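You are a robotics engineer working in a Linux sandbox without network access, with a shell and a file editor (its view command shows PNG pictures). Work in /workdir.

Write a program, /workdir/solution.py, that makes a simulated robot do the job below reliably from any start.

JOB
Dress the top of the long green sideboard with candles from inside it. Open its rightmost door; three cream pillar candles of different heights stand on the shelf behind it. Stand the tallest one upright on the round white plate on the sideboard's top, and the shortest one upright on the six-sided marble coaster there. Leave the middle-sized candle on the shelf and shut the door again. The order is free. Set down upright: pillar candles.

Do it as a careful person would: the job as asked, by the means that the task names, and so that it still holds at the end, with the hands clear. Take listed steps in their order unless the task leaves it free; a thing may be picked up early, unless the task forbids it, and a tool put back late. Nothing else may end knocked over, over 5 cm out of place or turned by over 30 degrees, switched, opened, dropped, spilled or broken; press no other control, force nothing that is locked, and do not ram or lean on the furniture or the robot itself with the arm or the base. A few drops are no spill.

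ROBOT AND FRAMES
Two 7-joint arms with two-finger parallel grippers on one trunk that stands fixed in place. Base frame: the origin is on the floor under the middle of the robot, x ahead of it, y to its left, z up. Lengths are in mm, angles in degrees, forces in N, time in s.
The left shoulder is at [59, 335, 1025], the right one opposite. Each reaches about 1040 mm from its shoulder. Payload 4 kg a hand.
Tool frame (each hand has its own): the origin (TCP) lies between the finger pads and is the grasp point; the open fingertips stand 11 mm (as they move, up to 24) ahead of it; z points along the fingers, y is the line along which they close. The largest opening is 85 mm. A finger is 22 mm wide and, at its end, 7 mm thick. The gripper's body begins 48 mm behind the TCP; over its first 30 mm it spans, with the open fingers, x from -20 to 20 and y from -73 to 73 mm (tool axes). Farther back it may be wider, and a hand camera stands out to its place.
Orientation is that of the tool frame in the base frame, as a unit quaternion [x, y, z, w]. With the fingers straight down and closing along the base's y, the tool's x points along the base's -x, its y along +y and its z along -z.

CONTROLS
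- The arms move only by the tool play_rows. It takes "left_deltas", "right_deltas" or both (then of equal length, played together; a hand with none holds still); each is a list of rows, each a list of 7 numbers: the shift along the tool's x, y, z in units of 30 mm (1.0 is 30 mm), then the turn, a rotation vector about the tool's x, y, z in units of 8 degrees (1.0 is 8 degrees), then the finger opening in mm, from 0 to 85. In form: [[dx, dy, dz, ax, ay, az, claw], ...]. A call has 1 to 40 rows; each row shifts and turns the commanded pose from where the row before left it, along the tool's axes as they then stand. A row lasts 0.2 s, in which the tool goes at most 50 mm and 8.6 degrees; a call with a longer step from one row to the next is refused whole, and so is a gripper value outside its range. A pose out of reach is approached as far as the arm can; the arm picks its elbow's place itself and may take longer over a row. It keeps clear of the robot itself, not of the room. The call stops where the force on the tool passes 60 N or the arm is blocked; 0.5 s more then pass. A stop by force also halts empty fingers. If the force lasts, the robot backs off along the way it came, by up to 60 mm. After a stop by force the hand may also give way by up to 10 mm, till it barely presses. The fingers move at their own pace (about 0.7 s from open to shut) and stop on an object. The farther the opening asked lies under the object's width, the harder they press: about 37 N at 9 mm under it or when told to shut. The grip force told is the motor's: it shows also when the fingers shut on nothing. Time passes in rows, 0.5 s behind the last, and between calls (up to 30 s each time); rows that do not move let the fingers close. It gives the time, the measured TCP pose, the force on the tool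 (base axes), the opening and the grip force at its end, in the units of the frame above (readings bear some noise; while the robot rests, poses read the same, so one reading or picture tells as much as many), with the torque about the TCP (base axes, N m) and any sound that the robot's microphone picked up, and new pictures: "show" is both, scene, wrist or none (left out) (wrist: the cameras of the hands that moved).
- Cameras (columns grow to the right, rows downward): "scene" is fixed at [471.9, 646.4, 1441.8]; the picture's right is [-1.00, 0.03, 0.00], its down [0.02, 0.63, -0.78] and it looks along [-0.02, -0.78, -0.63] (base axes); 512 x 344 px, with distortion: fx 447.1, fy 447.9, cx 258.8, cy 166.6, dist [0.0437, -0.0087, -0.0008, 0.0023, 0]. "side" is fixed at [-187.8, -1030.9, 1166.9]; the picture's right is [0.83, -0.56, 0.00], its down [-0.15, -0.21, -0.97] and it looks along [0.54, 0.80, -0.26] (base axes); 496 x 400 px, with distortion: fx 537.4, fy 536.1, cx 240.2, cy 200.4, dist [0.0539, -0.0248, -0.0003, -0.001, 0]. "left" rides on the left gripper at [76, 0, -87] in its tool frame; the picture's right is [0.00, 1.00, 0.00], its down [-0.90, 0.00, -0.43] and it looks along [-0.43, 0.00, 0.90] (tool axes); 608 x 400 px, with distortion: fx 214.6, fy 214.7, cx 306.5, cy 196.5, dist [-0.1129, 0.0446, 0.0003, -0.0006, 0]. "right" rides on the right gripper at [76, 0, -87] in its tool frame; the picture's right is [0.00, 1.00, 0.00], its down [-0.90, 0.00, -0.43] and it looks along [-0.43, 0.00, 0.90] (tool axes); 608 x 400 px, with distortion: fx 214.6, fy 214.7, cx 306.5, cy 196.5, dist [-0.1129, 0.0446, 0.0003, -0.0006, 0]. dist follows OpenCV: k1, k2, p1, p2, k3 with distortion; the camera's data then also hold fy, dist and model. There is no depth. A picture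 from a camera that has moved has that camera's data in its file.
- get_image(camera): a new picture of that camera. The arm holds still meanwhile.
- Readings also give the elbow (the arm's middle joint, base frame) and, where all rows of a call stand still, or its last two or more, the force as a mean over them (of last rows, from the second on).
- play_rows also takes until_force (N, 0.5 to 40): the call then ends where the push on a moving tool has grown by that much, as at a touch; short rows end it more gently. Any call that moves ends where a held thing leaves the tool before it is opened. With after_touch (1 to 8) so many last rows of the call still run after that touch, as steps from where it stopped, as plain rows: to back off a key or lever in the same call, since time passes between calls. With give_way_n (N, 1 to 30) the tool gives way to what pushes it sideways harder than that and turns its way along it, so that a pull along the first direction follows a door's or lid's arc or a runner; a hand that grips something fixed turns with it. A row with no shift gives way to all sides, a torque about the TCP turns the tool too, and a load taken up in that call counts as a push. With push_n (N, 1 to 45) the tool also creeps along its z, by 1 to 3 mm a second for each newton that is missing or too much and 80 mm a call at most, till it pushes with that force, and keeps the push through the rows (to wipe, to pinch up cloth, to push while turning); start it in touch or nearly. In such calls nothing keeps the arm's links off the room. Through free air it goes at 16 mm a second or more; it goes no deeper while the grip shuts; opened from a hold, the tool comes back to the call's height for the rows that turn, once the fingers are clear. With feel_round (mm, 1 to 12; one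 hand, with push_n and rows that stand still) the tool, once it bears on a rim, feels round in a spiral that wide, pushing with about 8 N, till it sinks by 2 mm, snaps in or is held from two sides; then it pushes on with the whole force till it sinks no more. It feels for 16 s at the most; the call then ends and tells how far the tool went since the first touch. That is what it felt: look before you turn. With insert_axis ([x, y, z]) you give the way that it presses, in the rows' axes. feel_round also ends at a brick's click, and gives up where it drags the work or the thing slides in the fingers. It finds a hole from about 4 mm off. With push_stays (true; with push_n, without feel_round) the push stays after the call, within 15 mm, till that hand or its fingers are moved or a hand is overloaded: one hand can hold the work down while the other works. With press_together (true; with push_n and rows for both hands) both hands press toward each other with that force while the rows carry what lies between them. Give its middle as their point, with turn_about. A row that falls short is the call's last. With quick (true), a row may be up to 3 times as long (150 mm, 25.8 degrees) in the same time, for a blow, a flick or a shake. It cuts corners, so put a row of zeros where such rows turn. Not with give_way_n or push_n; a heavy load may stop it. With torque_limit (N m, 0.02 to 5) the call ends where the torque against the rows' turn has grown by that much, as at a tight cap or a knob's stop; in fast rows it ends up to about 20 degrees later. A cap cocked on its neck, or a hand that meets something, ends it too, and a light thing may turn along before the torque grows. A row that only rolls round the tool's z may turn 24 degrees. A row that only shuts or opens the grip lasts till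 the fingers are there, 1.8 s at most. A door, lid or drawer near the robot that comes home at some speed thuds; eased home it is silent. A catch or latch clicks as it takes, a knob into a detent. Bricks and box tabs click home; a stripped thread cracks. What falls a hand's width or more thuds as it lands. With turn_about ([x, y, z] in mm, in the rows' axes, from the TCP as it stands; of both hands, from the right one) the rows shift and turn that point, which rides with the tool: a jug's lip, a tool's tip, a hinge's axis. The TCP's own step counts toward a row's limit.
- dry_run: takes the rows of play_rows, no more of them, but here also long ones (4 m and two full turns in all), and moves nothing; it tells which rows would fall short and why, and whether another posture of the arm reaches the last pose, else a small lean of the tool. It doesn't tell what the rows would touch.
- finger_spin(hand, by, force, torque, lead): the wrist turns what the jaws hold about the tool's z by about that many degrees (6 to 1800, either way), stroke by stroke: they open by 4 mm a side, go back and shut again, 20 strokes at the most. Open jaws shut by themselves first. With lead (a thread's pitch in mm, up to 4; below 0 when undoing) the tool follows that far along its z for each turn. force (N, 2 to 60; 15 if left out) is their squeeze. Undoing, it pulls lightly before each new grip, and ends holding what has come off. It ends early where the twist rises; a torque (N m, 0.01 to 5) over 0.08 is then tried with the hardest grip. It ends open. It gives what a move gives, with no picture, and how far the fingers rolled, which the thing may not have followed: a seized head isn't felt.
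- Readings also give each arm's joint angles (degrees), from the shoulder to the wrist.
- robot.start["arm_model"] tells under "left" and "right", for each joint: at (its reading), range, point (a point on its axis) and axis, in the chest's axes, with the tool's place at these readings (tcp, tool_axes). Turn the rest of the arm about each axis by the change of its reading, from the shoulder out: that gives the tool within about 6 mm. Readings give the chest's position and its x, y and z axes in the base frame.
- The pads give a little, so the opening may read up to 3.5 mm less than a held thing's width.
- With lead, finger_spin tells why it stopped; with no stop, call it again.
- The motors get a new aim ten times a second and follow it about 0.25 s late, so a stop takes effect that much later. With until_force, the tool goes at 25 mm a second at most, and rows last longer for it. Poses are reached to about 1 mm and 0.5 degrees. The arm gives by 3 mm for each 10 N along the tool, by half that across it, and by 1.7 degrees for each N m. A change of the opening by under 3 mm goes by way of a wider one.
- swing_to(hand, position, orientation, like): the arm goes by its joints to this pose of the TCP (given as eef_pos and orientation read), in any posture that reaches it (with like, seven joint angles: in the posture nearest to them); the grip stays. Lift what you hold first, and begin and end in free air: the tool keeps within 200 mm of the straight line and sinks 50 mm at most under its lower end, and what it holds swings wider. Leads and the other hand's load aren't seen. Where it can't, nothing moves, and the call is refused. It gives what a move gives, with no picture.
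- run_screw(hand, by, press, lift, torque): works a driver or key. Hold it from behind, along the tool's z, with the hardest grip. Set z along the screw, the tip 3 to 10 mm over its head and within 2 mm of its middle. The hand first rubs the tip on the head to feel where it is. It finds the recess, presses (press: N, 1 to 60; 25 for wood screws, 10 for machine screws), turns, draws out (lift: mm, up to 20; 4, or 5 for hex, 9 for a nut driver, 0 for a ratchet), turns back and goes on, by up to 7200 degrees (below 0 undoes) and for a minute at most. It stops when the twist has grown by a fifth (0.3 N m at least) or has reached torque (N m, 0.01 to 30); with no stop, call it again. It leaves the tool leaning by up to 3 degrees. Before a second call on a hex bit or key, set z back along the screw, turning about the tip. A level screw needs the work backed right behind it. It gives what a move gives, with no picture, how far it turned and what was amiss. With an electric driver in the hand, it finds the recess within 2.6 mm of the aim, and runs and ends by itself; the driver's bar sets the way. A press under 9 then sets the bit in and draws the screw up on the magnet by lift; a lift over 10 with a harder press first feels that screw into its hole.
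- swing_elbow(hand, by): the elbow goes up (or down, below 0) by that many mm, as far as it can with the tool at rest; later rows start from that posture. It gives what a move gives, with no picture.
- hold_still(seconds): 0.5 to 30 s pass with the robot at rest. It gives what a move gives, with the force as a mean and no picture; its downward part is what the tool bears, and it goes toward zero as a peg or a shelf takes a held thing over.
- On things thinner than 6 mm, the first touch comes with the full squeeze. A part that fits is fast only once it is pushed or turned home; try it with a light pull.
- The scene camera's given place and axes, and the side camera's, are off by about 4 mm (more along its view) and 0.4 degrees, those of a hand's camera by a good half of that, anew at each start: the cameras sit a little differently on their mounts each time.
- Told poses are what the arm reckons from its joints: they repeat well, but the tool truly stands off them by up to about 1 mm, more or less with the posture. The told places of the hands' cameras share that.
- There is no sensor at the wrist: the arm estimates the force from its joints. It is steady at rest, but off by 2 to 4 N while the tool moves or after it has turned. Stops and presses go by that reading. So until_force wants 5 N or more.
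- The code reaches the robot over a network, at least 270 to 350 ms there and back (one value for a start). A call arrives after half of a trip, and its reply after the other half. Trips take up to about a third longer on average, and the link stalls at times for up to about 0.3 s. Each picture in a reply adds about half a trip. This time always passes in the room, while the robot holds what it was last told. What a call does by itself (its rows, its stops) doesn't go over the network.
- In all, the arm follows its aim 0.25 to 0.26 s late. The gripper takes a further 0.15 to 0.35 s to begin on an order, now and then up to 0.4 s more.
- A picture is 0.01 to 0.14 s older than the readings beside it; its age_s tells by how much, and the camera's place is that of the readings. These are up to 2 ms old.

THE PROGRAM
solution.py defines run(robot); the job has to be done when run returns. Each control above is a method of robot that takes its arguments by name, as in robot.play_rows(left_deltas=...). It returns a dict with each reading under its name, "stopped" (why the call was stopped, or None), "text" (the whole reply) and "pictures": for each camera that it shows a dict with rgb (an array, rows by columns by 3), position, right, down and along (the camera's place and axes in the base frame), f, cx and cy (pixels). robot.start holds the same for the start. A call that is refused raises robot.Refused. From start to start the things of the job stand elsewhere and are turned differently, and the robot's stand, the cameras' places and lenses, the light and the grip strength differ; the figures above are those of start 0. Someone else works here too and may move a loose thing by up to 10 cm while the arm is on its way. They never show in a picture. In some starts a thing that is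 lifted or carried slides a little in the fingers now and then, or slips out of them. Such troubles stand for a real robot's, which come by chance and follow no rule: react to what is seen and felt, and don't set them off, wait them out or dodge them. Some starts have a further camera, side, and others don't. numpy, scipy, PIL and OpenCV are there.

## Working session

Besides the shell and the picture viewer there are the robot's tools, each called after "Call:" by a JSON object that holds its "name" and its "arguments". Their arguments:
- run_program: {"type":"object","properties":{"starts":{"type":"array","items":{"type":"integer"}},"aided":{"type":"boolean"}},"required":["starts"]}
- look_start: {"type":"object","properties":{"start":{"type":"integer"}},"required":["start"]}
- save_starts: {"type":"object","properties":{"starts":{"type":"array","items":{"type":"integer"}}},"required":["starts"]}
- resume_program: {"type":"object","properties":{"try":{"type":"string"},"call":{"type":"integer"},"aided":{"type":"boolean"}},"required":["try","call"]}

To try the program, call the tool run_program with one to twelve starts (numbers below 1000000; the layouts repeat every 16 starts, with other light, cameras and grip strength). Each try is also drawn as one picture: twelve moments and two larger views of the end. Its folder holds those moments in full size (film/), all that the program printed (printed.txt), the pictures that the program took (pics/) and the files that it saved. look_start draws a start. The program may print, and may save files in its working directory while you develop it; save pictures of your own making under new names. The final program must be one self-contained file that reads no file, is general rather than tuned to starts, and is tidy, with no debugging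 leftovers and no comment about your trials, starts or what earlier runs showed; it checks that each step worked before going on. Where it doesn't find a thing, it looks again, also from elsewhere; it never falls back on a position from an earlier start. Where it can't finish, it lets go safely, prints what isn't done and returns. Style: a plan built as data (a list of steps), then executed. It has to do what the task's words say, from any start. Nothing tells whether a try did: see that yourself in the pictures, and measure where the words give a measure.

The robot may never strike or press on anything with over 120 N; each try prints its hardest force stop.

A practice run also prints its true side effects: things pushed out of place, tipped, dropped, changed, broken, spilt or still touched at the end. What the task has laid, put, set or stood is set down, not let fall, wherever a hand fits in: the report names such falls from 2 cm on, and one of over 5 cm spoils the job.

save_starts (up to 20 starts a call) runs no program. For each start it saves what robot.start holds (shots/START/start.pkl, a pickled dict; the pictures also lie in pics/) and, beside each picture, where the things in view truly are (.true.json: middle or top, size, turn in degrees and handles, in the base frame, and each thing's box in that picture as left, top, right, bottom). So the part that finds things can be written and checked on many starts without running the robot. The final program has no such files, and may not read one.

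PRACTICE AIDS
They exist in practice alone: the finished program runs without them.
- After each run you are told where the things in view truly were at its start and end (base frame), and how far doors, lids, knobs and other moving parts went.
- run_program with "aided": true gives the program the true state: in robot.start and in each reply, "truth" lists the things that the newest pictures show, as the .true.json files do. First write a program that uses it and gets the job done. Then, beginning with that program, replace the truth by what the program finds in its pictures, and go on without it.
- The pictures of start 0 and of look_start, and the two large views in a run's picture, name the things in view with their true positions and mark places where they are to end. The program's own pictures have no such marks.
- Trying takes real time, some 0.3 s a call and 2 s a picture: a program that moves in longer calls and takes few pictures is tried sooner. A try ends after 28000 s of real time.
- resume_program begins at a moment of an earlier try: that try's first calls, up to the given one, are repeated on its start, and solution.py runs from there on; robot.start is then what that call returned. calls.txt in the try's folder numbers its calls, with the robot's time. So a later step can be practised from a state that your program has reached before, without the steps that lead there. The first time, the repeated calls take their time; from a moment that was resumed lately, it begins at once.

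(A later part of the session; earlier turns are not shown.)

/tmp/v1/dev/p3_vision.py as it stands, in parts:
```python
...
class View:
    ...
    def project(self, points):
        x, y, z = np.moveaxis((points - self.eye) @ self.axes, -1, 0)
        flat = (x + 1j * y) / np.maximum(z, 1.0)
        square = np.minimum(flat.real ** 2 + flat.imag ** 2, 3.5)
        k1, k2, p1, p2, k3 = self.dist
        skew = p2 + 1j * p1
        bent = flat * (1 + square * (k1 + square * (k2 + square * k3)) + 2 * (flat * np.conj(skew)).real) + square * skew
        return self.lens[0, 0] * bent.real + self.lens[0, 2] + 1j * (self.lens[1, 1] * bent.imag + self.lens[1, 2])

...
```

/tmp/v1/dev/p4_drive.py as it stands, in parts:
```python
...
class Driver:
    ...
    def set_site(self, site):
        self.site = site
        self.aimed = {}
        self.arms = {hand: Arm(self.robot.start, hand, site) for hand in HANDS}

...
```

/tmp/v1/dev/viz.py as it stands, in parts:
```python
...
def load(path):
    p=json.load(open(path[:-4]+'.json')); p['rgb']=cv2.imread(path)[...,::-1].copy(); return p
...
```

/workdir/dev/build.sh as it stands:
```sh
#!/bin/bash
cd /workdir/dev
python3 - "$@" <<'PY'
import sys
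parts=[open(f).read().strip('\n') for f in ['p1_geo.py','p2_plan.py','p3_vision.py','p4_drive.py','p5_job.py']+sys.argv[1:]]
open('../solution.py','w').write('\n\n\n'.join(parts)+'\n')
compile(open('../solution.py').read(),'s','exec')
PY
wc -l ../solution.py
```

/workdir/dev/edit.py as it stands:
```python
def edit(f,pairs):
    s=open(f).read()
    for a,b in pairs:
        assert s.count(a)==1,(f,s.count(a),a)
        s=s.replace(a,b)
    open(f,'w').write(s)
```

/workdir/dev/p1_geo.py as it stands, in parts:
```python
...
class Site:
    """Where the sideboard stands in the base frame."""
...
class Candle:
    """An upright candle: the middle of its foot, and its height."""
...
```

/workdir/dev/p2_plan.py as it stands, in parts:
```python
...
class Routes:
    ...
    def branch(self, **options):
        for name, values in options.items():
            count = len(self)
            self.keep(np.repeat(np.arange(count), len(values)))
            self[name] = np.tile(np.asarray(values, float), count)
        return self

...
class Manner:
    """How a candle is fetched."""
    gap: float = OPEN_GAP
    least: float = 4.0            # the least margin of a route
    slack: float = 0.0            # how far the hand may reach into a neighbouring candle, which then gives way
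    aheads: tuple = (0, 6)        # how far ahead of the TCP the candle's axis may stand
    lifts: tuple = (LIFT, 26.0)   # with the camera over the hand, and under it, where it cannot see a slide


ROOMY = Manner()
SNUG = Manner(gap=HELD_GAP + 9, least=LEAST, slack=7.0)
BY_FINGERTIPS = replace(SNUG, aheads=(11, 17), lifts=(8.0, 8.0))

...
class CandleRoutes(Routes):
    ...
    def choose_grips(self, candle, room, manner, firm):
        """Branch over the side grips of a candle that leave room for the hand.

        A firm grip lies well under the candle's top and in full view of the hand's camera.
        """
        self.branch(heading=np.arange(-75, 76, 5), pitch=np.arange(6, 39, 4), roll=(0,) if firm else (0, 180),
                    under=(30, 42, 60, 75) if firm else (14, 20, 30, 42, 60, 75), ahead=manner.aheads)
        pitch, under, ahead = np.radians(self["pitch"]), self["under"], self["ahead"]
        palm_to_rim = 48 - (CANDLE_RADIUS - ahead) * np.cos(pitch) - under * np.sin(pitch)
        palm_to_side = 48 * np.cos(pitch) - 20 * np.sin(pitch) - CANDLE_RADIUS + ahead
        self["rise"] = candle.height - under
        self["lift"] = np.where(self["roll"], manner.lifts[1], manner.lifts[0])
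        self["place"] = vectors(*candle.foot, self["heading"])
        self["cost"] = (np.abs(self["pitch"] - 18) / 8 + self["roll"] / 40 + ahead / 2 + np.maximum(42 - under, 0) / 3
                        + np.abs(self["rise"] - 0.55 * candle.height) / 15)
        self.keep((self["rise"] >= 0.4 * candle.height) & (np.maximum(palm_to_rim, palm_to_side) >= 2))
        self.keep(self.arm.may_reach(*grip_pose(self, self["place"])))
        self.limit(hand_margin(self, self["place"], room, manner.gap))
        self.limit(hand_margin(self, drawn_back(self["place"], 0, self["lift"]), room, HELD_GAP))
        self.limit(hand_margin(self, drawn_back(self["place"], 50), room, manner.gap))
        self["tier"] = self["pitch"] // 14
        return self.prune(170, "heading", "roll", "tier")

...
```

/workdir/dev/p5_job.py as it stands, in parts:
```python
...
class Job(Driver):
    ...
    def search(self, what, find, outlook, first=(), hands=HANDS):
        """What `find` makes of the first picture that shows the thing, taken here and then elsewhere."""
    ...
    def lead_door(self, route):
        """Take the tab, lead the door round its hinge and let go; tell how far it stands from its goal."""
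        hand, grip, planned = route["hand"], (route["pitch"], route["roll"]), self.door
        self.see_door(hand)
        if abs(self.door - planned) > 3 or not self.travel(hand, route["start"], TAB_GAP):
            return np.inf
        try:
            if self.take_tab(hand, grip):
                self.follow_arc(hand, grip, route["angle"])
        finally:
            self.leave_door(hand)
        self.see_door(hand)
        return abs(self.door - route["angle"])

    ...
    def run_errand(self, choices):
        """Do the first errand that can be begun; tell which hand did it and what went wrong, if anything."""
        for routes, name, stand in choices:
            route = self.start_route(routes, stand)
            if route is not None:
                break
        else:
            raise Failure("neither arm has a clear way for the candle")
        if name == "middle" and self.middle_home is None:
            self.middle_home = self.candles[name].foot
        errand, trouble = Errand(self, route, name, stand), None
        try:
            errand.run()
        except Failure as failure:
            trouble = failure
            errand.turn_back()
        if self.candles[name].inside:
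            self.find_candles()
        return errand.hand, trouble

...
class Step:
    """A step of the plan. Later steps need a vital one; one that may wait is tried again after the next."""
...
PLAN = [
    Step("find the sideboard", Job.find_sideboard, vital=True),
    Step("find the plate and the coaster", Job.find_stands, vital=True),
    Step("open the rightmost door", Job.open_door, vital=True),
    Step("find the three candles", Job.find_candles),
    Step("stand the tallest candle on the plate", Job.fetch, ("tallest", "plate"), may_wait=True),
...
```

```bash
cd /workdir/dev && sed -i 's/if abs(self.door - planned) > 3 or/if abs(self.door - planned) > 1.5 or/' p5_job.py && grep -n "MOVED\|FAIL\|ROUTE\|find_candles" ../runs/014_start48/log.txt | cut -c1-170 | head -30; echo; grep -n "MOVED\|FAIL\|ROUTE\|find_candles" ../runs/018_start95/log.txt | cut -c1-170 | head -20
```

```text
8:ROUTE left margin=14 cost=2 mass=0 gap=62 pitch=82 roll=0 seed=34 worth=13 angle=68 end [65 47 -19 83 21 59 -158] cpu 6
25:23 look 5 left search<find_candles
34:ROUTE right margin=22 cost=5 mass=0 gap=85 heading=-10 pitch=22 roll=0 under=75 ahead=0 rise=66 lift=14 tier=1 seed=9 reach=125 aside=70 veer=0 back=40 bearing=0 shift
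43:40 look 10 right close_in<run_errand<fetch MOVED tall pillar candle [213 135 545]->[272 56 545] tilt0
44:FAILURE the tallest candle is not as it was seen before
51:47 look 11 right search<find_candles<run_errand
52:ROUTE none of 0
53:ROUTE none of 0
54:ROUTE none of 0
55:ROUTE none of 0
56:FAILURE neither arm has a clear way for the candle
57:FAILURE forced shift
59:ROUTE right margin=22 cost=2 mass=0 gap=85 heading=-5 pitch=22 roll=0 under=42 ahead=0 rise=56 lift=14 tier=1 seed=10 reach=125 aside=0 veer=0 back=40 bearing=0 spot=0
82:71 look 19 right search<find_candles<run_errand MOVED medium pillar candle [189 278 538]->[135 190 525] tilt0
91:ROUTE left margin=22 cost=7 mass=0 gap=85 heading=10 pitch=26 roll=0 under=30 ahead=0 rise=43 lift=14 tier=1 seed=3 reach=125 aside=0 veer=0 back=40 bearing=0 shift=0 
118:106 look 30 left search<is_placed<_i MOVED short pillar candle [106 326 864]->[102 329 805] tilt0
120:ROUTE none of 0
121:ROUTE none of 0
122:ROUTE none of 0
123:ROUTE none of 0
124:FAILURE neither arm has a clear way for the candle
127:ROUTE left margin=22 cost=2 mass=0 gap=85 heading=-15 pitch=18 roll=0 under=42 ahead=0 rise=56 lift=14 tier=1 seed=3 reach=125 aside=0 veer=0 back=40 bearing=0 spot=0
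148:130 look 38 left search<find_candles<run_errand MOVED medium pillar candle [135 188 538]->[190 280 525] tilt0
154:ROUTE left margin=16 cost=4 mass=0 gap=62 pitch=74 roll=0 seed=39 worth=13 angle=0 end [-18 70 -77 94 -94 -72 105] cpu 59

7:ROUTE left margin=16 cost=2 mass=0 gap=62 pitch=74 roll=180 seed=28 worth=14 angle=69 end [56 48 -33 93 35 65 7] cpu 3
25:24 look 5 left search<find_candles
31:ROUTE right margin=16 cost=8 mass=0 gap=85 heading=-15 pitch=26 roll=0 under=75 ahead=6 rise=66 lift=14 tier=1 seed=9 reach=125 aside=70 veer=0 back=40 bearing=0 shift
40:38 look 10 right close_in<run_errand<fetch MOVED tall pillar candle [204 88 545]->[273 55 545] tilt0
41:FAILURE the tallest candle is not where it was seen before
48:45 look 11 right search<find_candles<run_errand
49:ROUTE none of 0
50:ROUTE none of 0
51:ROUTE none of 0
52:ROUTE none of 0
53:FAILURE neither arm has a clear way for the candle
59:ROUTE left margin=22 cost=7 mass=0 gap=85 heading=5 pitch=26 roll=0 under=30 ahead=0 rise=43 lift=14 tier=1 seed=5 reach=125 aside=0 veer=0 back=40 bearing=0 shift=0 s
90:81 look 25 left search<is_placed<fetch MOVED short pillar candle [227 438 843]->[234 439 805] tilt0
92:ROUTE none of 0
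93:ROUTE none of 0
94:ROUTE none of 0
95:ROUTE none of 0
96:FAILURE neither arm has a clear way for the candle
101:ROUTE left margin=16 cost=4 mass=0 gap=62 pitch=74 roll=0 seed=30 worth=12 angle=0 end [-16 46 -37 99 -127 -36 129] cpu 26
```

```bash
cd /workdir/dev && python3 - <<'PY'
from edit import edit
edit('p2_plan.py',[
('''where it cannot see a slide

''','''where it cannot see a slide
    steps: tuple = (5.0, 4.0)     # between the headings and between the pitches that are tried

'''),
('aheads=(11, 17), lifts=(8.0, 8.0))','aheads=(11, 17, 21), lifts=(4.0, 4.0), steps=(2.5, 2.0))'),
('''        self.branch(heading=np.arange(-75, 76, 5), pitch=np.arange(6, 39, 4), roll=(0,) if firm else (0, 180),
                    under=(30, 42, 60, 75) if firm else (14, 20, 30, 42, 60, 75), ahead=manner.aheads)
''','''        self.branch(heading=np.arange(-75, 76, manner.steps[0]), pitch=np.arange(6, 39, manner.steps[1]),
                    roll=(0,) if firm else (0, 180), under=(30, 42, 60, 75) if firm else (14, 20, 30, 42, 60, 75),
                    ahead=manner.aheads)
''')])
PY
cat > mkresume.py <<'PY'
import pickle,sys
k=pickle.load(open(sys.argv[1],'rb'))
f=lambda x:[float(v) for v in x]
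open('d_resume.py','w').write(f'''# ---- development only: resume with a known state
_MODEL = {k['model']!r}
def _restore(job):
    job.set_site(Site(*{f(k['site'])})); job.door = {float(k['door'])}
    job.candles = {{n: Candle(*c) for n, c in { {n:f(c) for n,c in k['candles'].items()} }.items()}}
    job.stands = {{n: np.array(c) for n, c in { {n:f(c) for n,c in k['stands'].items()} }.items()}}
PLAN[:] = [Step('restore', _restore)] + PLAN[{sys.argv[2]}:]
_run2 = run
def run(robot):
    robot.start['arm_model'] = _MODEL
    _run2(robot)
''')
PY
python3 mkresume.py ../runs/014_start48/look11.pkl 3 && ./build.sh d_log.py d_resume.py; sed -n 44,48p ../runs/014_start48/calls.txt
```

```text
1786 ../solution.py
44 121.7 s play_rows
45 123.9 s play_rows
46 125.5 s swing_to
47 125.8 s get_image
48 144.5 s swing_to
```

Call:
{"name": "resume_program", "arguments": {"try": "014_start48", "call": 46, "aided": true}}

```text
start 48: the program ran to its end; ended at 399 s after 126 calls; force stops 0; side effects: none; picture: runs/022_start48/film.png
truly, at the start (base frame, mm): fourth sideboard door middle [667.0, -53.0, 484.0], turned to 0.0 degrees (shut 0.0, open 108.0); side plate middle [755.0, -154.0, 770.0], turned -175.0 degrees; marble coaster middle [767.0, 28.0, 764.0], turned -86.0 degrees
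truly, at the end (base frame, mm): fourth sideboard door middle [667.0, -53.0, 484.0], turned to -0.0 degrees (shut 0.0, open 108.0); tall pillar candle middle [753.0, -152.0, 836.0], turned -110.0 degrees; side plate middle [755.0, -154.0, 770.0], turned -175.0 degrees; short pillar candle middle [769.0, 30.0, 805.0], turned -104.0 degrees; marble coaster middle [767.0, 28.0, 764.0], turned -86.0 degrees
truly, parts that move: fourth sideboard door turns from 0 (shut) to 108 (open) degrees: 0 at the start, 0 to 67.6 on the way, -0 at the end; bowl price tag turns from -2 (shut) to 150 (open) degrees: -0 at the start, -0 to -0 on the way, -0 at the end; right lamp price tag turns from -2 (shut) to 150 (open) degrees: -0 at the start, -0 to -0 on the way, -0 at the end; third sideboard door turns from 0 (shut) to 100 (open) degrees: 0 at the start, 0 to 0 on the way, 0 at the end; painting price tag turns from -2 (shut) to 150 (open) degrees: 0 at the start, 0 to 0 on the way, 0 at the end; right marble lamp knob turns from 0 (shut) to 90 (open) degrees: 90 at the start, 90 to 90 on the way, 90 at the end
```

```bash
cd /workdir/dev && python3 ev.py 022; head -48 ../runs/022_start48/log.txt | cut -c1-250
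```

```text
022_48 ROUTE none of 0 | ROUTE none of 0 | ROUTE none of 0 | ROUTE none of 0 | R(r m13 h-22 p14 r0 u42 g79) | 31:MOVED tall [272 54 547]->[135 130 545] tilt0 | R(r m22 h-20 p14 r0 u60 g85) | 54:slide tall -3 1 -13 t0 z799 | R(l m22 h10 p26 r0 u30 g85) | END cpu 35
1 t=127.1 swing<take_post<search dq=0 r [-22.7 270.8 594.3]  F [1 3 0] gap 85.2 q [38 91 -11 89 -41 -76 8]  
2 look 1 right search<find_candles
ROUTE none of 0
ROUTE none of 0
ROUTE none of 0
ROUTE none of 0
3 t=132.6 set_gap<start_route<run_errand r [-22.6 271.1 594.2]  F [2 2 -0] gap 79.0 q [38 92 -11 89 -41 -76 8]  
4 t=135.2 swing<start_route<run_errand dq=1 r [-82.1 185.7 584.5]  F [2 3 1] gap 79.0 q [52 97 -3 84 -74 -79 -0]  
ROUTE right margin=13 cost=14 mass=0 gap=79 heading=-22 pitch=14 roll=0 under=42 ahead=21 rise=95 lift=4 tier=1 seed=11 reach=125 aside=70 veer=0 back=40 bearing=0 spot=0 last=-30 lead_in=0 height=4 worth=-2 end [44 100 -3 60 -79 -74 21] cpu 4
5 look 2 right close_in<run_errand<fetch
6 t=138.3 close_in<run_errand<fetch r [-27.5 167.0 581.8] e=1.0 F [-0 2 -1] gap 79.0 q [47 97 0 80 -71 -74 2]  
7 look 3 right close_in<run_errand<fetch
8 t=141.5 close_in<run_errand<fetch r [28.7 147.8 577.9] e=1.6 F [3 2 -1] gap 79.0 q [42 98 4 74 -68 -70 6]  
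9 look 4 right close_in<run_errand<fetch
10 t=144.8 close_in<run_errand<fetch r [83.3 129.6 574.9] e=1.7 F [1 4 1] gap 79.0 q [38 100 6 66 -66 -64 11]  
11 look 5 right close_in<run_errand<fetch
12 t=148.0 close_in<run_errand<fetch r [137.9 111.1 570.8] e=1.6 F [1 2 -1] gap 79.0 q [33 102 8 56 -65 -59 17]  
13 look 6 right close_in<run_errand<fetch
14 t=151.0 close_in<run_errand<fetch r [174.5 95.3 570.5] e=2.0 F [0 4 0] gap 79.0 q [29 104 8 49 -66 -55 21]  
15 look 7 right close_in<run_errand<fetch
16 t=154.1 close_in<run_errand<fetch r [207.3 81.6 570.7] e=2.1 F [2 3 -0] gap 79.0 q [26 106 9 40 -66 -52 27]  
17 look 8 right close_in<run_errand<fetch tall -tcp[64 -25 -26] tilt0 z475
18 t=157.4 close_in<run_errand<fetch r [254.2 62.8 571.4] e=1.6 F [2 6 0] gap 78.7 q [21 112 6 22 -71 -46 41]  
19 t=158.8 set_gap<lift<run_errand r [254.6 61.1 572.0] e=3.1 F [0 2 2] gap 68.8 q [21 112 7 23 -70 -46 40]  
20 look 9 right see_seat<lift<run_errand tall -tcp[17 -7 -27] tilt0 z475
21 t=161.3 lift<run_errand<fetch r [253.8 61.9 572.0] e=2.7 F [2 2 -4] gap 68.8 q [21 111 7 24 -70 -45 39]  
22 look 10 right see_seat<check_grip<secure tall -tcp[18 -8 -25] tilt1 z476
23 t=164.7 run_errand<fetch r [214.4 81.6 575.3] e=1.9 F [2 2 -5] gap 68.8 q [26 106 8 40 -66 -51 28]  
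24 t=167.8 run_errand<fetch r [119.3 138.8 574.4] e=1.8 F [1 4 -5] gap 68.8 q [35 104 1 47 -76 -65 29]  
25 t=169.2 run_errand<fetch r [119.7 138.7 574.7] e=2.1 F [2 5 -5] gap 68.8 q [35 104 1 47 -76 -65 29]  
26 t=171.1 set_down<run_errand<fetch r [119.2 138.7 571.6] e=31.7 F [1 -3 -2] gap 68.8 q [35 105 1 46 -76 -66 30] stopped in row 5 (right hand): the force on the tool changed by as much as was asked; the commanded pose now lies on the row's line, as 
27 t=172.4 set_gap<release<set_down r [119.2 138.6 571.8]  F [-1 -2 -1] gap 79.7 q [35 104 1 46 -76 -65 29]  
28 t=175.6 withdraw<run_errand<fetch r [23.9 195.1 584.8] e=1.8 F [-1 -1 -1] gap 79.7 q [44 100 -3 60 -79 -74 21]  
29 t=177.2 set_gap<take_post<search r [24.0 194.8 584.6] e=1.7 F [-1 -0 -2] gap 85.2 q [44 100 -3 60 -79 -74 21]  
30 t=179.8 swing<take_post<search dq=1 r [-63.7 273.5 583.7]  F [0 -2 -0] gap 85.2 q [47 98 -6 88 -48 -84 -2]  
31 look 11 right search<find_candles<run_errand MOVED tall pillar candle [272 54 547]->[135 130 545] tilt0
32 t=191.7 swing<take_post<watch dq=0 l [118.4 288.4 1059.4]  F [-3 0 -2] gap 85.2 q [7 58 3 44 -70 70 34]  
33 t=198.5 swing<take_post<watch dq=1 l [71.2 277.5 943.6]  F [1 3 -3] gap 85.2 q [22 58 28 54 -74 73 -81]  
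34 t=200.2 swing<start_route<run_errand dq=1 r [-62.2 175.1 567.2]  F [-1 -0 -0] gap 85.2 q [41 101 -12 82 -59 -88 3]  
ROUTE right margin=22 cost=1 mass=0 gap=85 heading=-20 pitch=14 roll=0 under=60 ahead=0 rise=77 lift=14 tier=1 seed=11 reach=125 aside=0 veer=0 back=100 bearing=0 shift=0 swerve=0 facing=-2 spot=0 last=-15 lead_in=0 height=39 worth=21 end [30 61 -18 
35 look 12 right close_in<run_errand<fetch
36 t=203.2 close_in<run_errand<fetch r [-20.8 174.3 560.1] e=1.0 F [-1 -2 0] gap 85.2 q [39 101 -10 76 -58 -83 8]  
37 look 13 right close_in<run_errand<fetch
38 t=206.1 close_in<run_errand<fetch r [20.0 173.7 551.9] e=1.1 F [-0 -2 -0] gap 85.2 q [37 103 -9 69 -57 -78 12]  
39 look 14 right close_in<run_errand<fetch
40 t=209.1 close_in<run_errand<fetch r [56.9 160.0 551.7] e=1.0 F [0 0 0] gap 85.2 q [34 103 -7 65 -56 -74 14]  
41 look 15 right close_in<run_errand<fetch tall -tcp[79 -30 -7] tilt0 z475
42 t=212.1 close_in<run_errand<fetch r [90.2 147.3 551.9] e=0.7 F [-1 -2 -0] gap 85.2 q [32 103 -5 61 -55 -70 17]  
```

```bash
cd /workdir/dev && python3 mkresume.py ../runs/018_start95/look11.pkl 3 && ./build.sh d_log.py d_resume.py; sed -n 42,46p ../runs/018_start95/calls.txt
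```

```text
1786 ../solution.py
42 101.3 s play_rows
43 103.5 s play_rows
44 105.6 s swing_to
45 105.9 s get_image
46 115.4 s swing_to
```

Call:
{"name": "resume_program", "arguments": {"try": "018_start95", "call": 44, "aided": true}}

```text
start 95: the program ran to its end; ended at 260 s after 63 calls; force stops 0; side effects: none; picture: runs/023_start95/film.png
truly, at the start (base frame, mm): fourth sideboard door middle [667.0, 47.0, 484.0], turned to 0.0 degrees (shut 0.0, open 108.0); side plate middle [770.0, -100.0, 770.0], turned -90.0 degrees; marble coaster middle [892.0, 241.0, 764.0], turned -89.0 degrees
truly, at the end (base frame, mm): fourth sideboard door middle [667.0, 47.0, 484.0], turned to 0.0 degrees (shut 0.0, open 108.0); side plate middle [770.0, -100.0, 770.0], turned -90.0 degrees; short pillar candle middle [891.0, 238.0, 805.0], turned 78.0 degrees; marble coaster middle [892.0, 241.0, 764.0], turned -89.0 degrees
truly, parts that move: fourth sideboard door turns from 0 (shut) to 108 (open) degrees: 0 at the start, 0 to 69.2 on the way, 0 at the end; bowl price tag turns from -2 (shut) to 150 (open) degrees: -0 at the start, -0 to -0 on the way, -0 at the end; right lamp price tag turns from -2 (shut) to 150 (open) degrees: -0 at the start, -0 to -0 on the way, -0 at the end; right marble lamp knob turns from 0 (shut) to 90 (open) degrees: 90 at the start, 90 to 90 on the way, 90 at the end; third sideboard door turns from 0 (shut) to 100 (open) degrees: 0 at the start, 0 to 0 on the way, 0 at the end; painting price tag turns from -2 (shut) to 150 (open) degrees: 0 at the start, 0 to 0 on the way, 0 at the end
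Not done: stand the tallest candle on the plate (neither arm has a clear way for the candle).
```

```bash
cd /workdir/dev && python3 ev.py 023; head -48 ../runs/023_start95/log.txt | cut -c1-220
```

```text
023_95 ROUTE none of 0 | ROUTE none of 0 | ROUTE none of 0 | ROUTE none of 0 | ROUTE none of 0 | FAILURE neither arm has a clear way for the candle | R(l m22 h5 p26 r0 u30 g85) | ROUTE none of 0 | ROUTE none of 0 | ROUTE none of 0 | ROUTE none of 0 | ROUTE none of 0 | FAILURE neither arm has a clear way for the candle | END cpu 11
1 t=107.5 swing<take_post<search dq=1 r [-33.1 275.9 608.4]  F [-1 -0 -0] gap 85.2 q [65 90 16 76 -75 -47 16]  
2 look 1 right search<find_candles
ROUTE none of 0
ROUTE none of 0
ROUTE none of 0
ROUTE none of 0
ROUTE none of 0
FAILURE neither arm has a clear way for the candle
3 t=114.0 swing<take_post<watch dq=0 r [-93.1 453.3 686.8]  F [1 -1 -1] gap 85.2 q [71 83 15 78 -51 -47 19]  
4 t=118.8 swing<take_post<watch dq=3 r [-261.5 539.8 597.5]  F [-0 1 -0] gap 85.2 q [67 82 14 81 24 -39 6]  
5 t=123.7 swing<take_post<watch dq=1 r [-358.1 351.3 494.3]  F [-0 1 -0] gap 85.2 q [64 82 16 84 100 -31 -13]  
6 t=128.0 swing<take_post<watch dq=1 r [-167.2 300.8 839.2]  F [-0 1 -2] gap 85.2 q [35 52 16 80 120 -64 52]  
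7 t=130.3 swing<take_post<watch dq=2 r [64.0 207.8 1092.5]  F [-0 -1 -2] gap 85.2 q [30 41 30 55 128 -64 36]  
8 t=133.0 swing<start_route<run_errand dq=0 l [-239.2 168.1 802.3]  F [2 -2 1] gap 85.2 q [4 72 -10 88 116 -77 -37]  
9 t=138.4 swing<start_route<run_errand dq=2 l [-54.0 108.4 727.9]  F [3 -4 2] gap 85.2 q [14 85 -9 94 43 -79 -20]  
10 t=143.2 swing<start_route<run_errand dq=1 l [-62.3 385.3 533.1]  F [-0 -7 2] gap 85.2 q [28 98 -4 101 -31 -83 -7]  
ROUTE left margin=22 cost=7 mass=0 gap=85 heading=5 pitch=26 roll=0 under=30 ahead=0 rise=43 lift=14 tier=1 seed=11 reach=125 aside=0 veer=0 back=40 bearing=0 shift=0 swerve=0 facing=0 spot=0 last=0 lead_in=0 height=37 w
11 look 2 left close_in<run_errand<fetch
12 t=146.2 close_in<run_errand<fetch l [-17.9 385.2 527.7] e=0.8 F [1 -7 1] gap 85.2 q [26 98 -3 95 -30 -76 -4]  
13 look 3 left close_in<run_errand<fetch
14 t=149.2 close_in<run_errand<fetch l [19.7 385.3 521.8] e=1.0 F [4 -7 1] gap 85.2 q [25 98 -2 88 -29 -70 -2]  
15 look 4 left close_in<run_errand<fetch
16 t=152.2 close_in<run_errand<fetch l [60.7 385.5 516.9] e=0.7 F [3 -7 2] gap 85.2 q [23 98 -0 81 -29 -63 1]  
17 look 5 left close_in<run_errand<fetch
18 t=155.3 close_in<run_errand<fetch l [101.4 388.5 517.1] e=0.6 F [1 -5 1] gap 85.2 q [22 98 1 74 -29 -57 3]  
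19 look 6 left close_in<run_errand<fetch short-tcp[86 8 -5] tilt0 z475
20 t=158.3 close_in<run_errand<fetch l [136.5 391.9 517.4] e=0.4 F [1 -6 1] gap 85.2 q [20 99 2 67 -29 -51 6]  
21 look 7 left close_in<run_errand<fetch short-tcp[51 5 -5] tilt0 z475
22 t=161.6 close_in<run_errand<fetch l [186.2 396.4 517.3] e=0.4 F [1 -4 2] gap 85.2 q [18 101 3 56 -31 -42 10]  
23 t=163.2 set_gap<lift<run_errand l [186.2 396.1 517.8] e=0.2 F [2 -5 2] gap 69.2 q [18 101 3 56 -31 -42 10]  
24 look 8 left see_seat<lift<run_errand short-tcp[2 0 -6] tilt0 z475
25 t=166.2 lift<run_errand<fetch l [185.7 396.3 531.5] e=0.6 F [2 -6 -3] gap 69.2 q [18 99 3 58 -31 -43 10]  
26 look 9 left see_seat<check_grip<secure short-tcp[2 0 -6] tilt0 z489
27 t=169.4 carry_out<run_errand<fetch l [145.8 391.5 531.9] e=0.9 F [3 -5 -3] gap 69.2 q [20 97 1 68 -29 -50 7]  
28 t=171.7 carry_out<run_errand<fetch l [109.2 391.6 531.7] e=0.5 F [3 -7 -1] gap 69.2 q [21 96 0 75 -28 -56 4]  
29 look 10 left see_seat<check_grip<secure short-tcp[2 0 -6] tilt0 z489
30 t=175.5 carry_out<run_errand<fetch l [-62.6 391.1 531.1] e=1.2 F [1 -6 -3] gap 69.2 q [28 99 -4 101 -31 -83 -8]  
31 t=179.3 run_errand<fetch l [-62.9 390.8 847.6] e=1.5 F [1 -6 -2] gap 69.2 q [26 50 -8 132 -38 -69 4]  
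32 look 11 left see_seat<check_grip<hover short-tcp[2 0 -6] tilt0 z804
33 t=185.1 hover<run_errand<fetch l [224.5 439.1 847.2] e=1.5 F [2 -6 -1] gap 69.2 q [8 60 -2 82 -20 -28 15]  
34 look 12 right search<see_stand<hover short-tcp[1 0 -5] tilt0 z805
35 look 13 left see_seat<check_grip<hover short-tcp[1 -1 -5] tilt0 z805
36 t=188.3 hover<run_errand<fetch l [227.3 437.0 847.7] e=1.3 F [4 -8 -3] gap 69.2 q [10 59 1 79 -24 -18 17]  
37 t=192.5 set_down<run_errand<fetch l [228.5 436.9 813.4] e=32.6 F [-2 -0 4] gap 69.2 q [9 63 -0 78 -22 -22 16] stopped in row 17 (left hand): the force on the tool changed by as much as was asked; the commanded pose no
38 t=193.9 set_gap<release<set_down l [228.5 436.9 813.4]  F [-2 -0 4] gap 85.2 q [9 63 -0 78 -22 -22 16]  
39 t=197.1 withdraw<run_errand<fetch l [118.4 436.6 828.1] e=0.7 F [-1 2 3] gap 85.2 q [10 54 -3 102 -20 -37 12]  
40 look 14 left search<is_placed<fetch MOVED short pillar candle [226 438 842]->[228 436 805] tilt0
41 look 15 left search<see_stand<is_placed
```

```bash
cd /workdir/dev && python3 - <<'PY'
from edit import edit
edit('p5_job.py',[('''        except Failure as failure:
            if step.may_wait''','''        except (Failure, robot.Refused) as failure:
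            if step.may_wait''')])
PY
./build.sh && python3 - <<'PY'
import ast,re,collections
src=open('/workdir/solution.py').read(); t=ast.parse(src)
words=collections.Counter(re.findall(r'[A-Za-z_]\w*',src))
defs=set()
for n in ast.walk(t):
    if isinstance(n,(ast.FunctionDef,ast.ClassDef)): defs.add(n.name)
    elif isinstance(n,ast.Name) and isinstance(n.ctx,ast.Store): defs.add(n.id)
    elif isinstance(n,ast.Attribute) and isinstance(n.ctx,ast.Store): defs.add(n.attr)
    elif isinstance(n,ast.arg): defs.add(n.arg)
print('once only:',[d for d in defs if words[d]==1])
for f in ast.walk(t):
    if isinstance(f,ast.FunctionDef):
        st={n.id for n in ast.walk(f) if isinstance(n,ast.Name) and isinstance(n.ctx,ast.Store)}|{a.arg for a in f.args.args}
        ld={n.id for n in ast.walk(f) if isinstance(n,ast.Name) and isinstance(n.ctx,ast.Load)}
        u=st-ld-{'_','self'}
        if u: print('unused in',f.name,u)
attrs={n.attr for n in ast.walk(t) if isinstance(n,ast.Attribute) and isinstance(n.ctx,ast.Store)}-{n.attr for n in ast.walk(t) if isinstance(n,ast.Attribute) and isinstance(n.ctx,ast.Load)}
print('attrs never read',attrs)
for i,l in enumerate(src.split('\n'),1):
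    if len(l)>120: print('long',i,len(l),l[:80])
print([l for l in src.split('\n') if re.search(r'open\(|truth|start \d|trial|layout|debug|print\(|earlier',l)])
print(re.findall(r'\n{4,}',src))
PY
```

```text
1706 ../solution.py
once only: ['__setitem__', '__getitem__', '__len__']
attrs never read set()
long 783 121         bent = flat * (1 + square * (k1 + square * (k2 + square * k3)) + 2 * (fl
['            print(f"Not done: {step.words} ({failure}).")', '        print(f"Not done: {step.words}.")']
[]
```

```bash
cd /workdir/dev && python3 - <<'PY'
from edit import edit
edit('p3_vision.py',[('''        skew = p2 + 1j * p1
        bent = flat * (1 + square * (k1 + square * (k2 + square * k3)) + 2 * (flat * np.conj(skew)).real) + square * skew
''','''        radial, skew = 1 + square * (k1 + square * (k2 + square * k3)), p2 + 1j * p1
        bent = flat * (radial + 2 * (flat * np.conj(skew)).real) + square * skew
''')])
PY
./build.sh && cp ../solution.py bak/final_1.py && md5sum ../solution.py
```

```text
1706 ../solution.py
6c85ca48cb78f54761414c6bbf0752f1  ../solution.py
```

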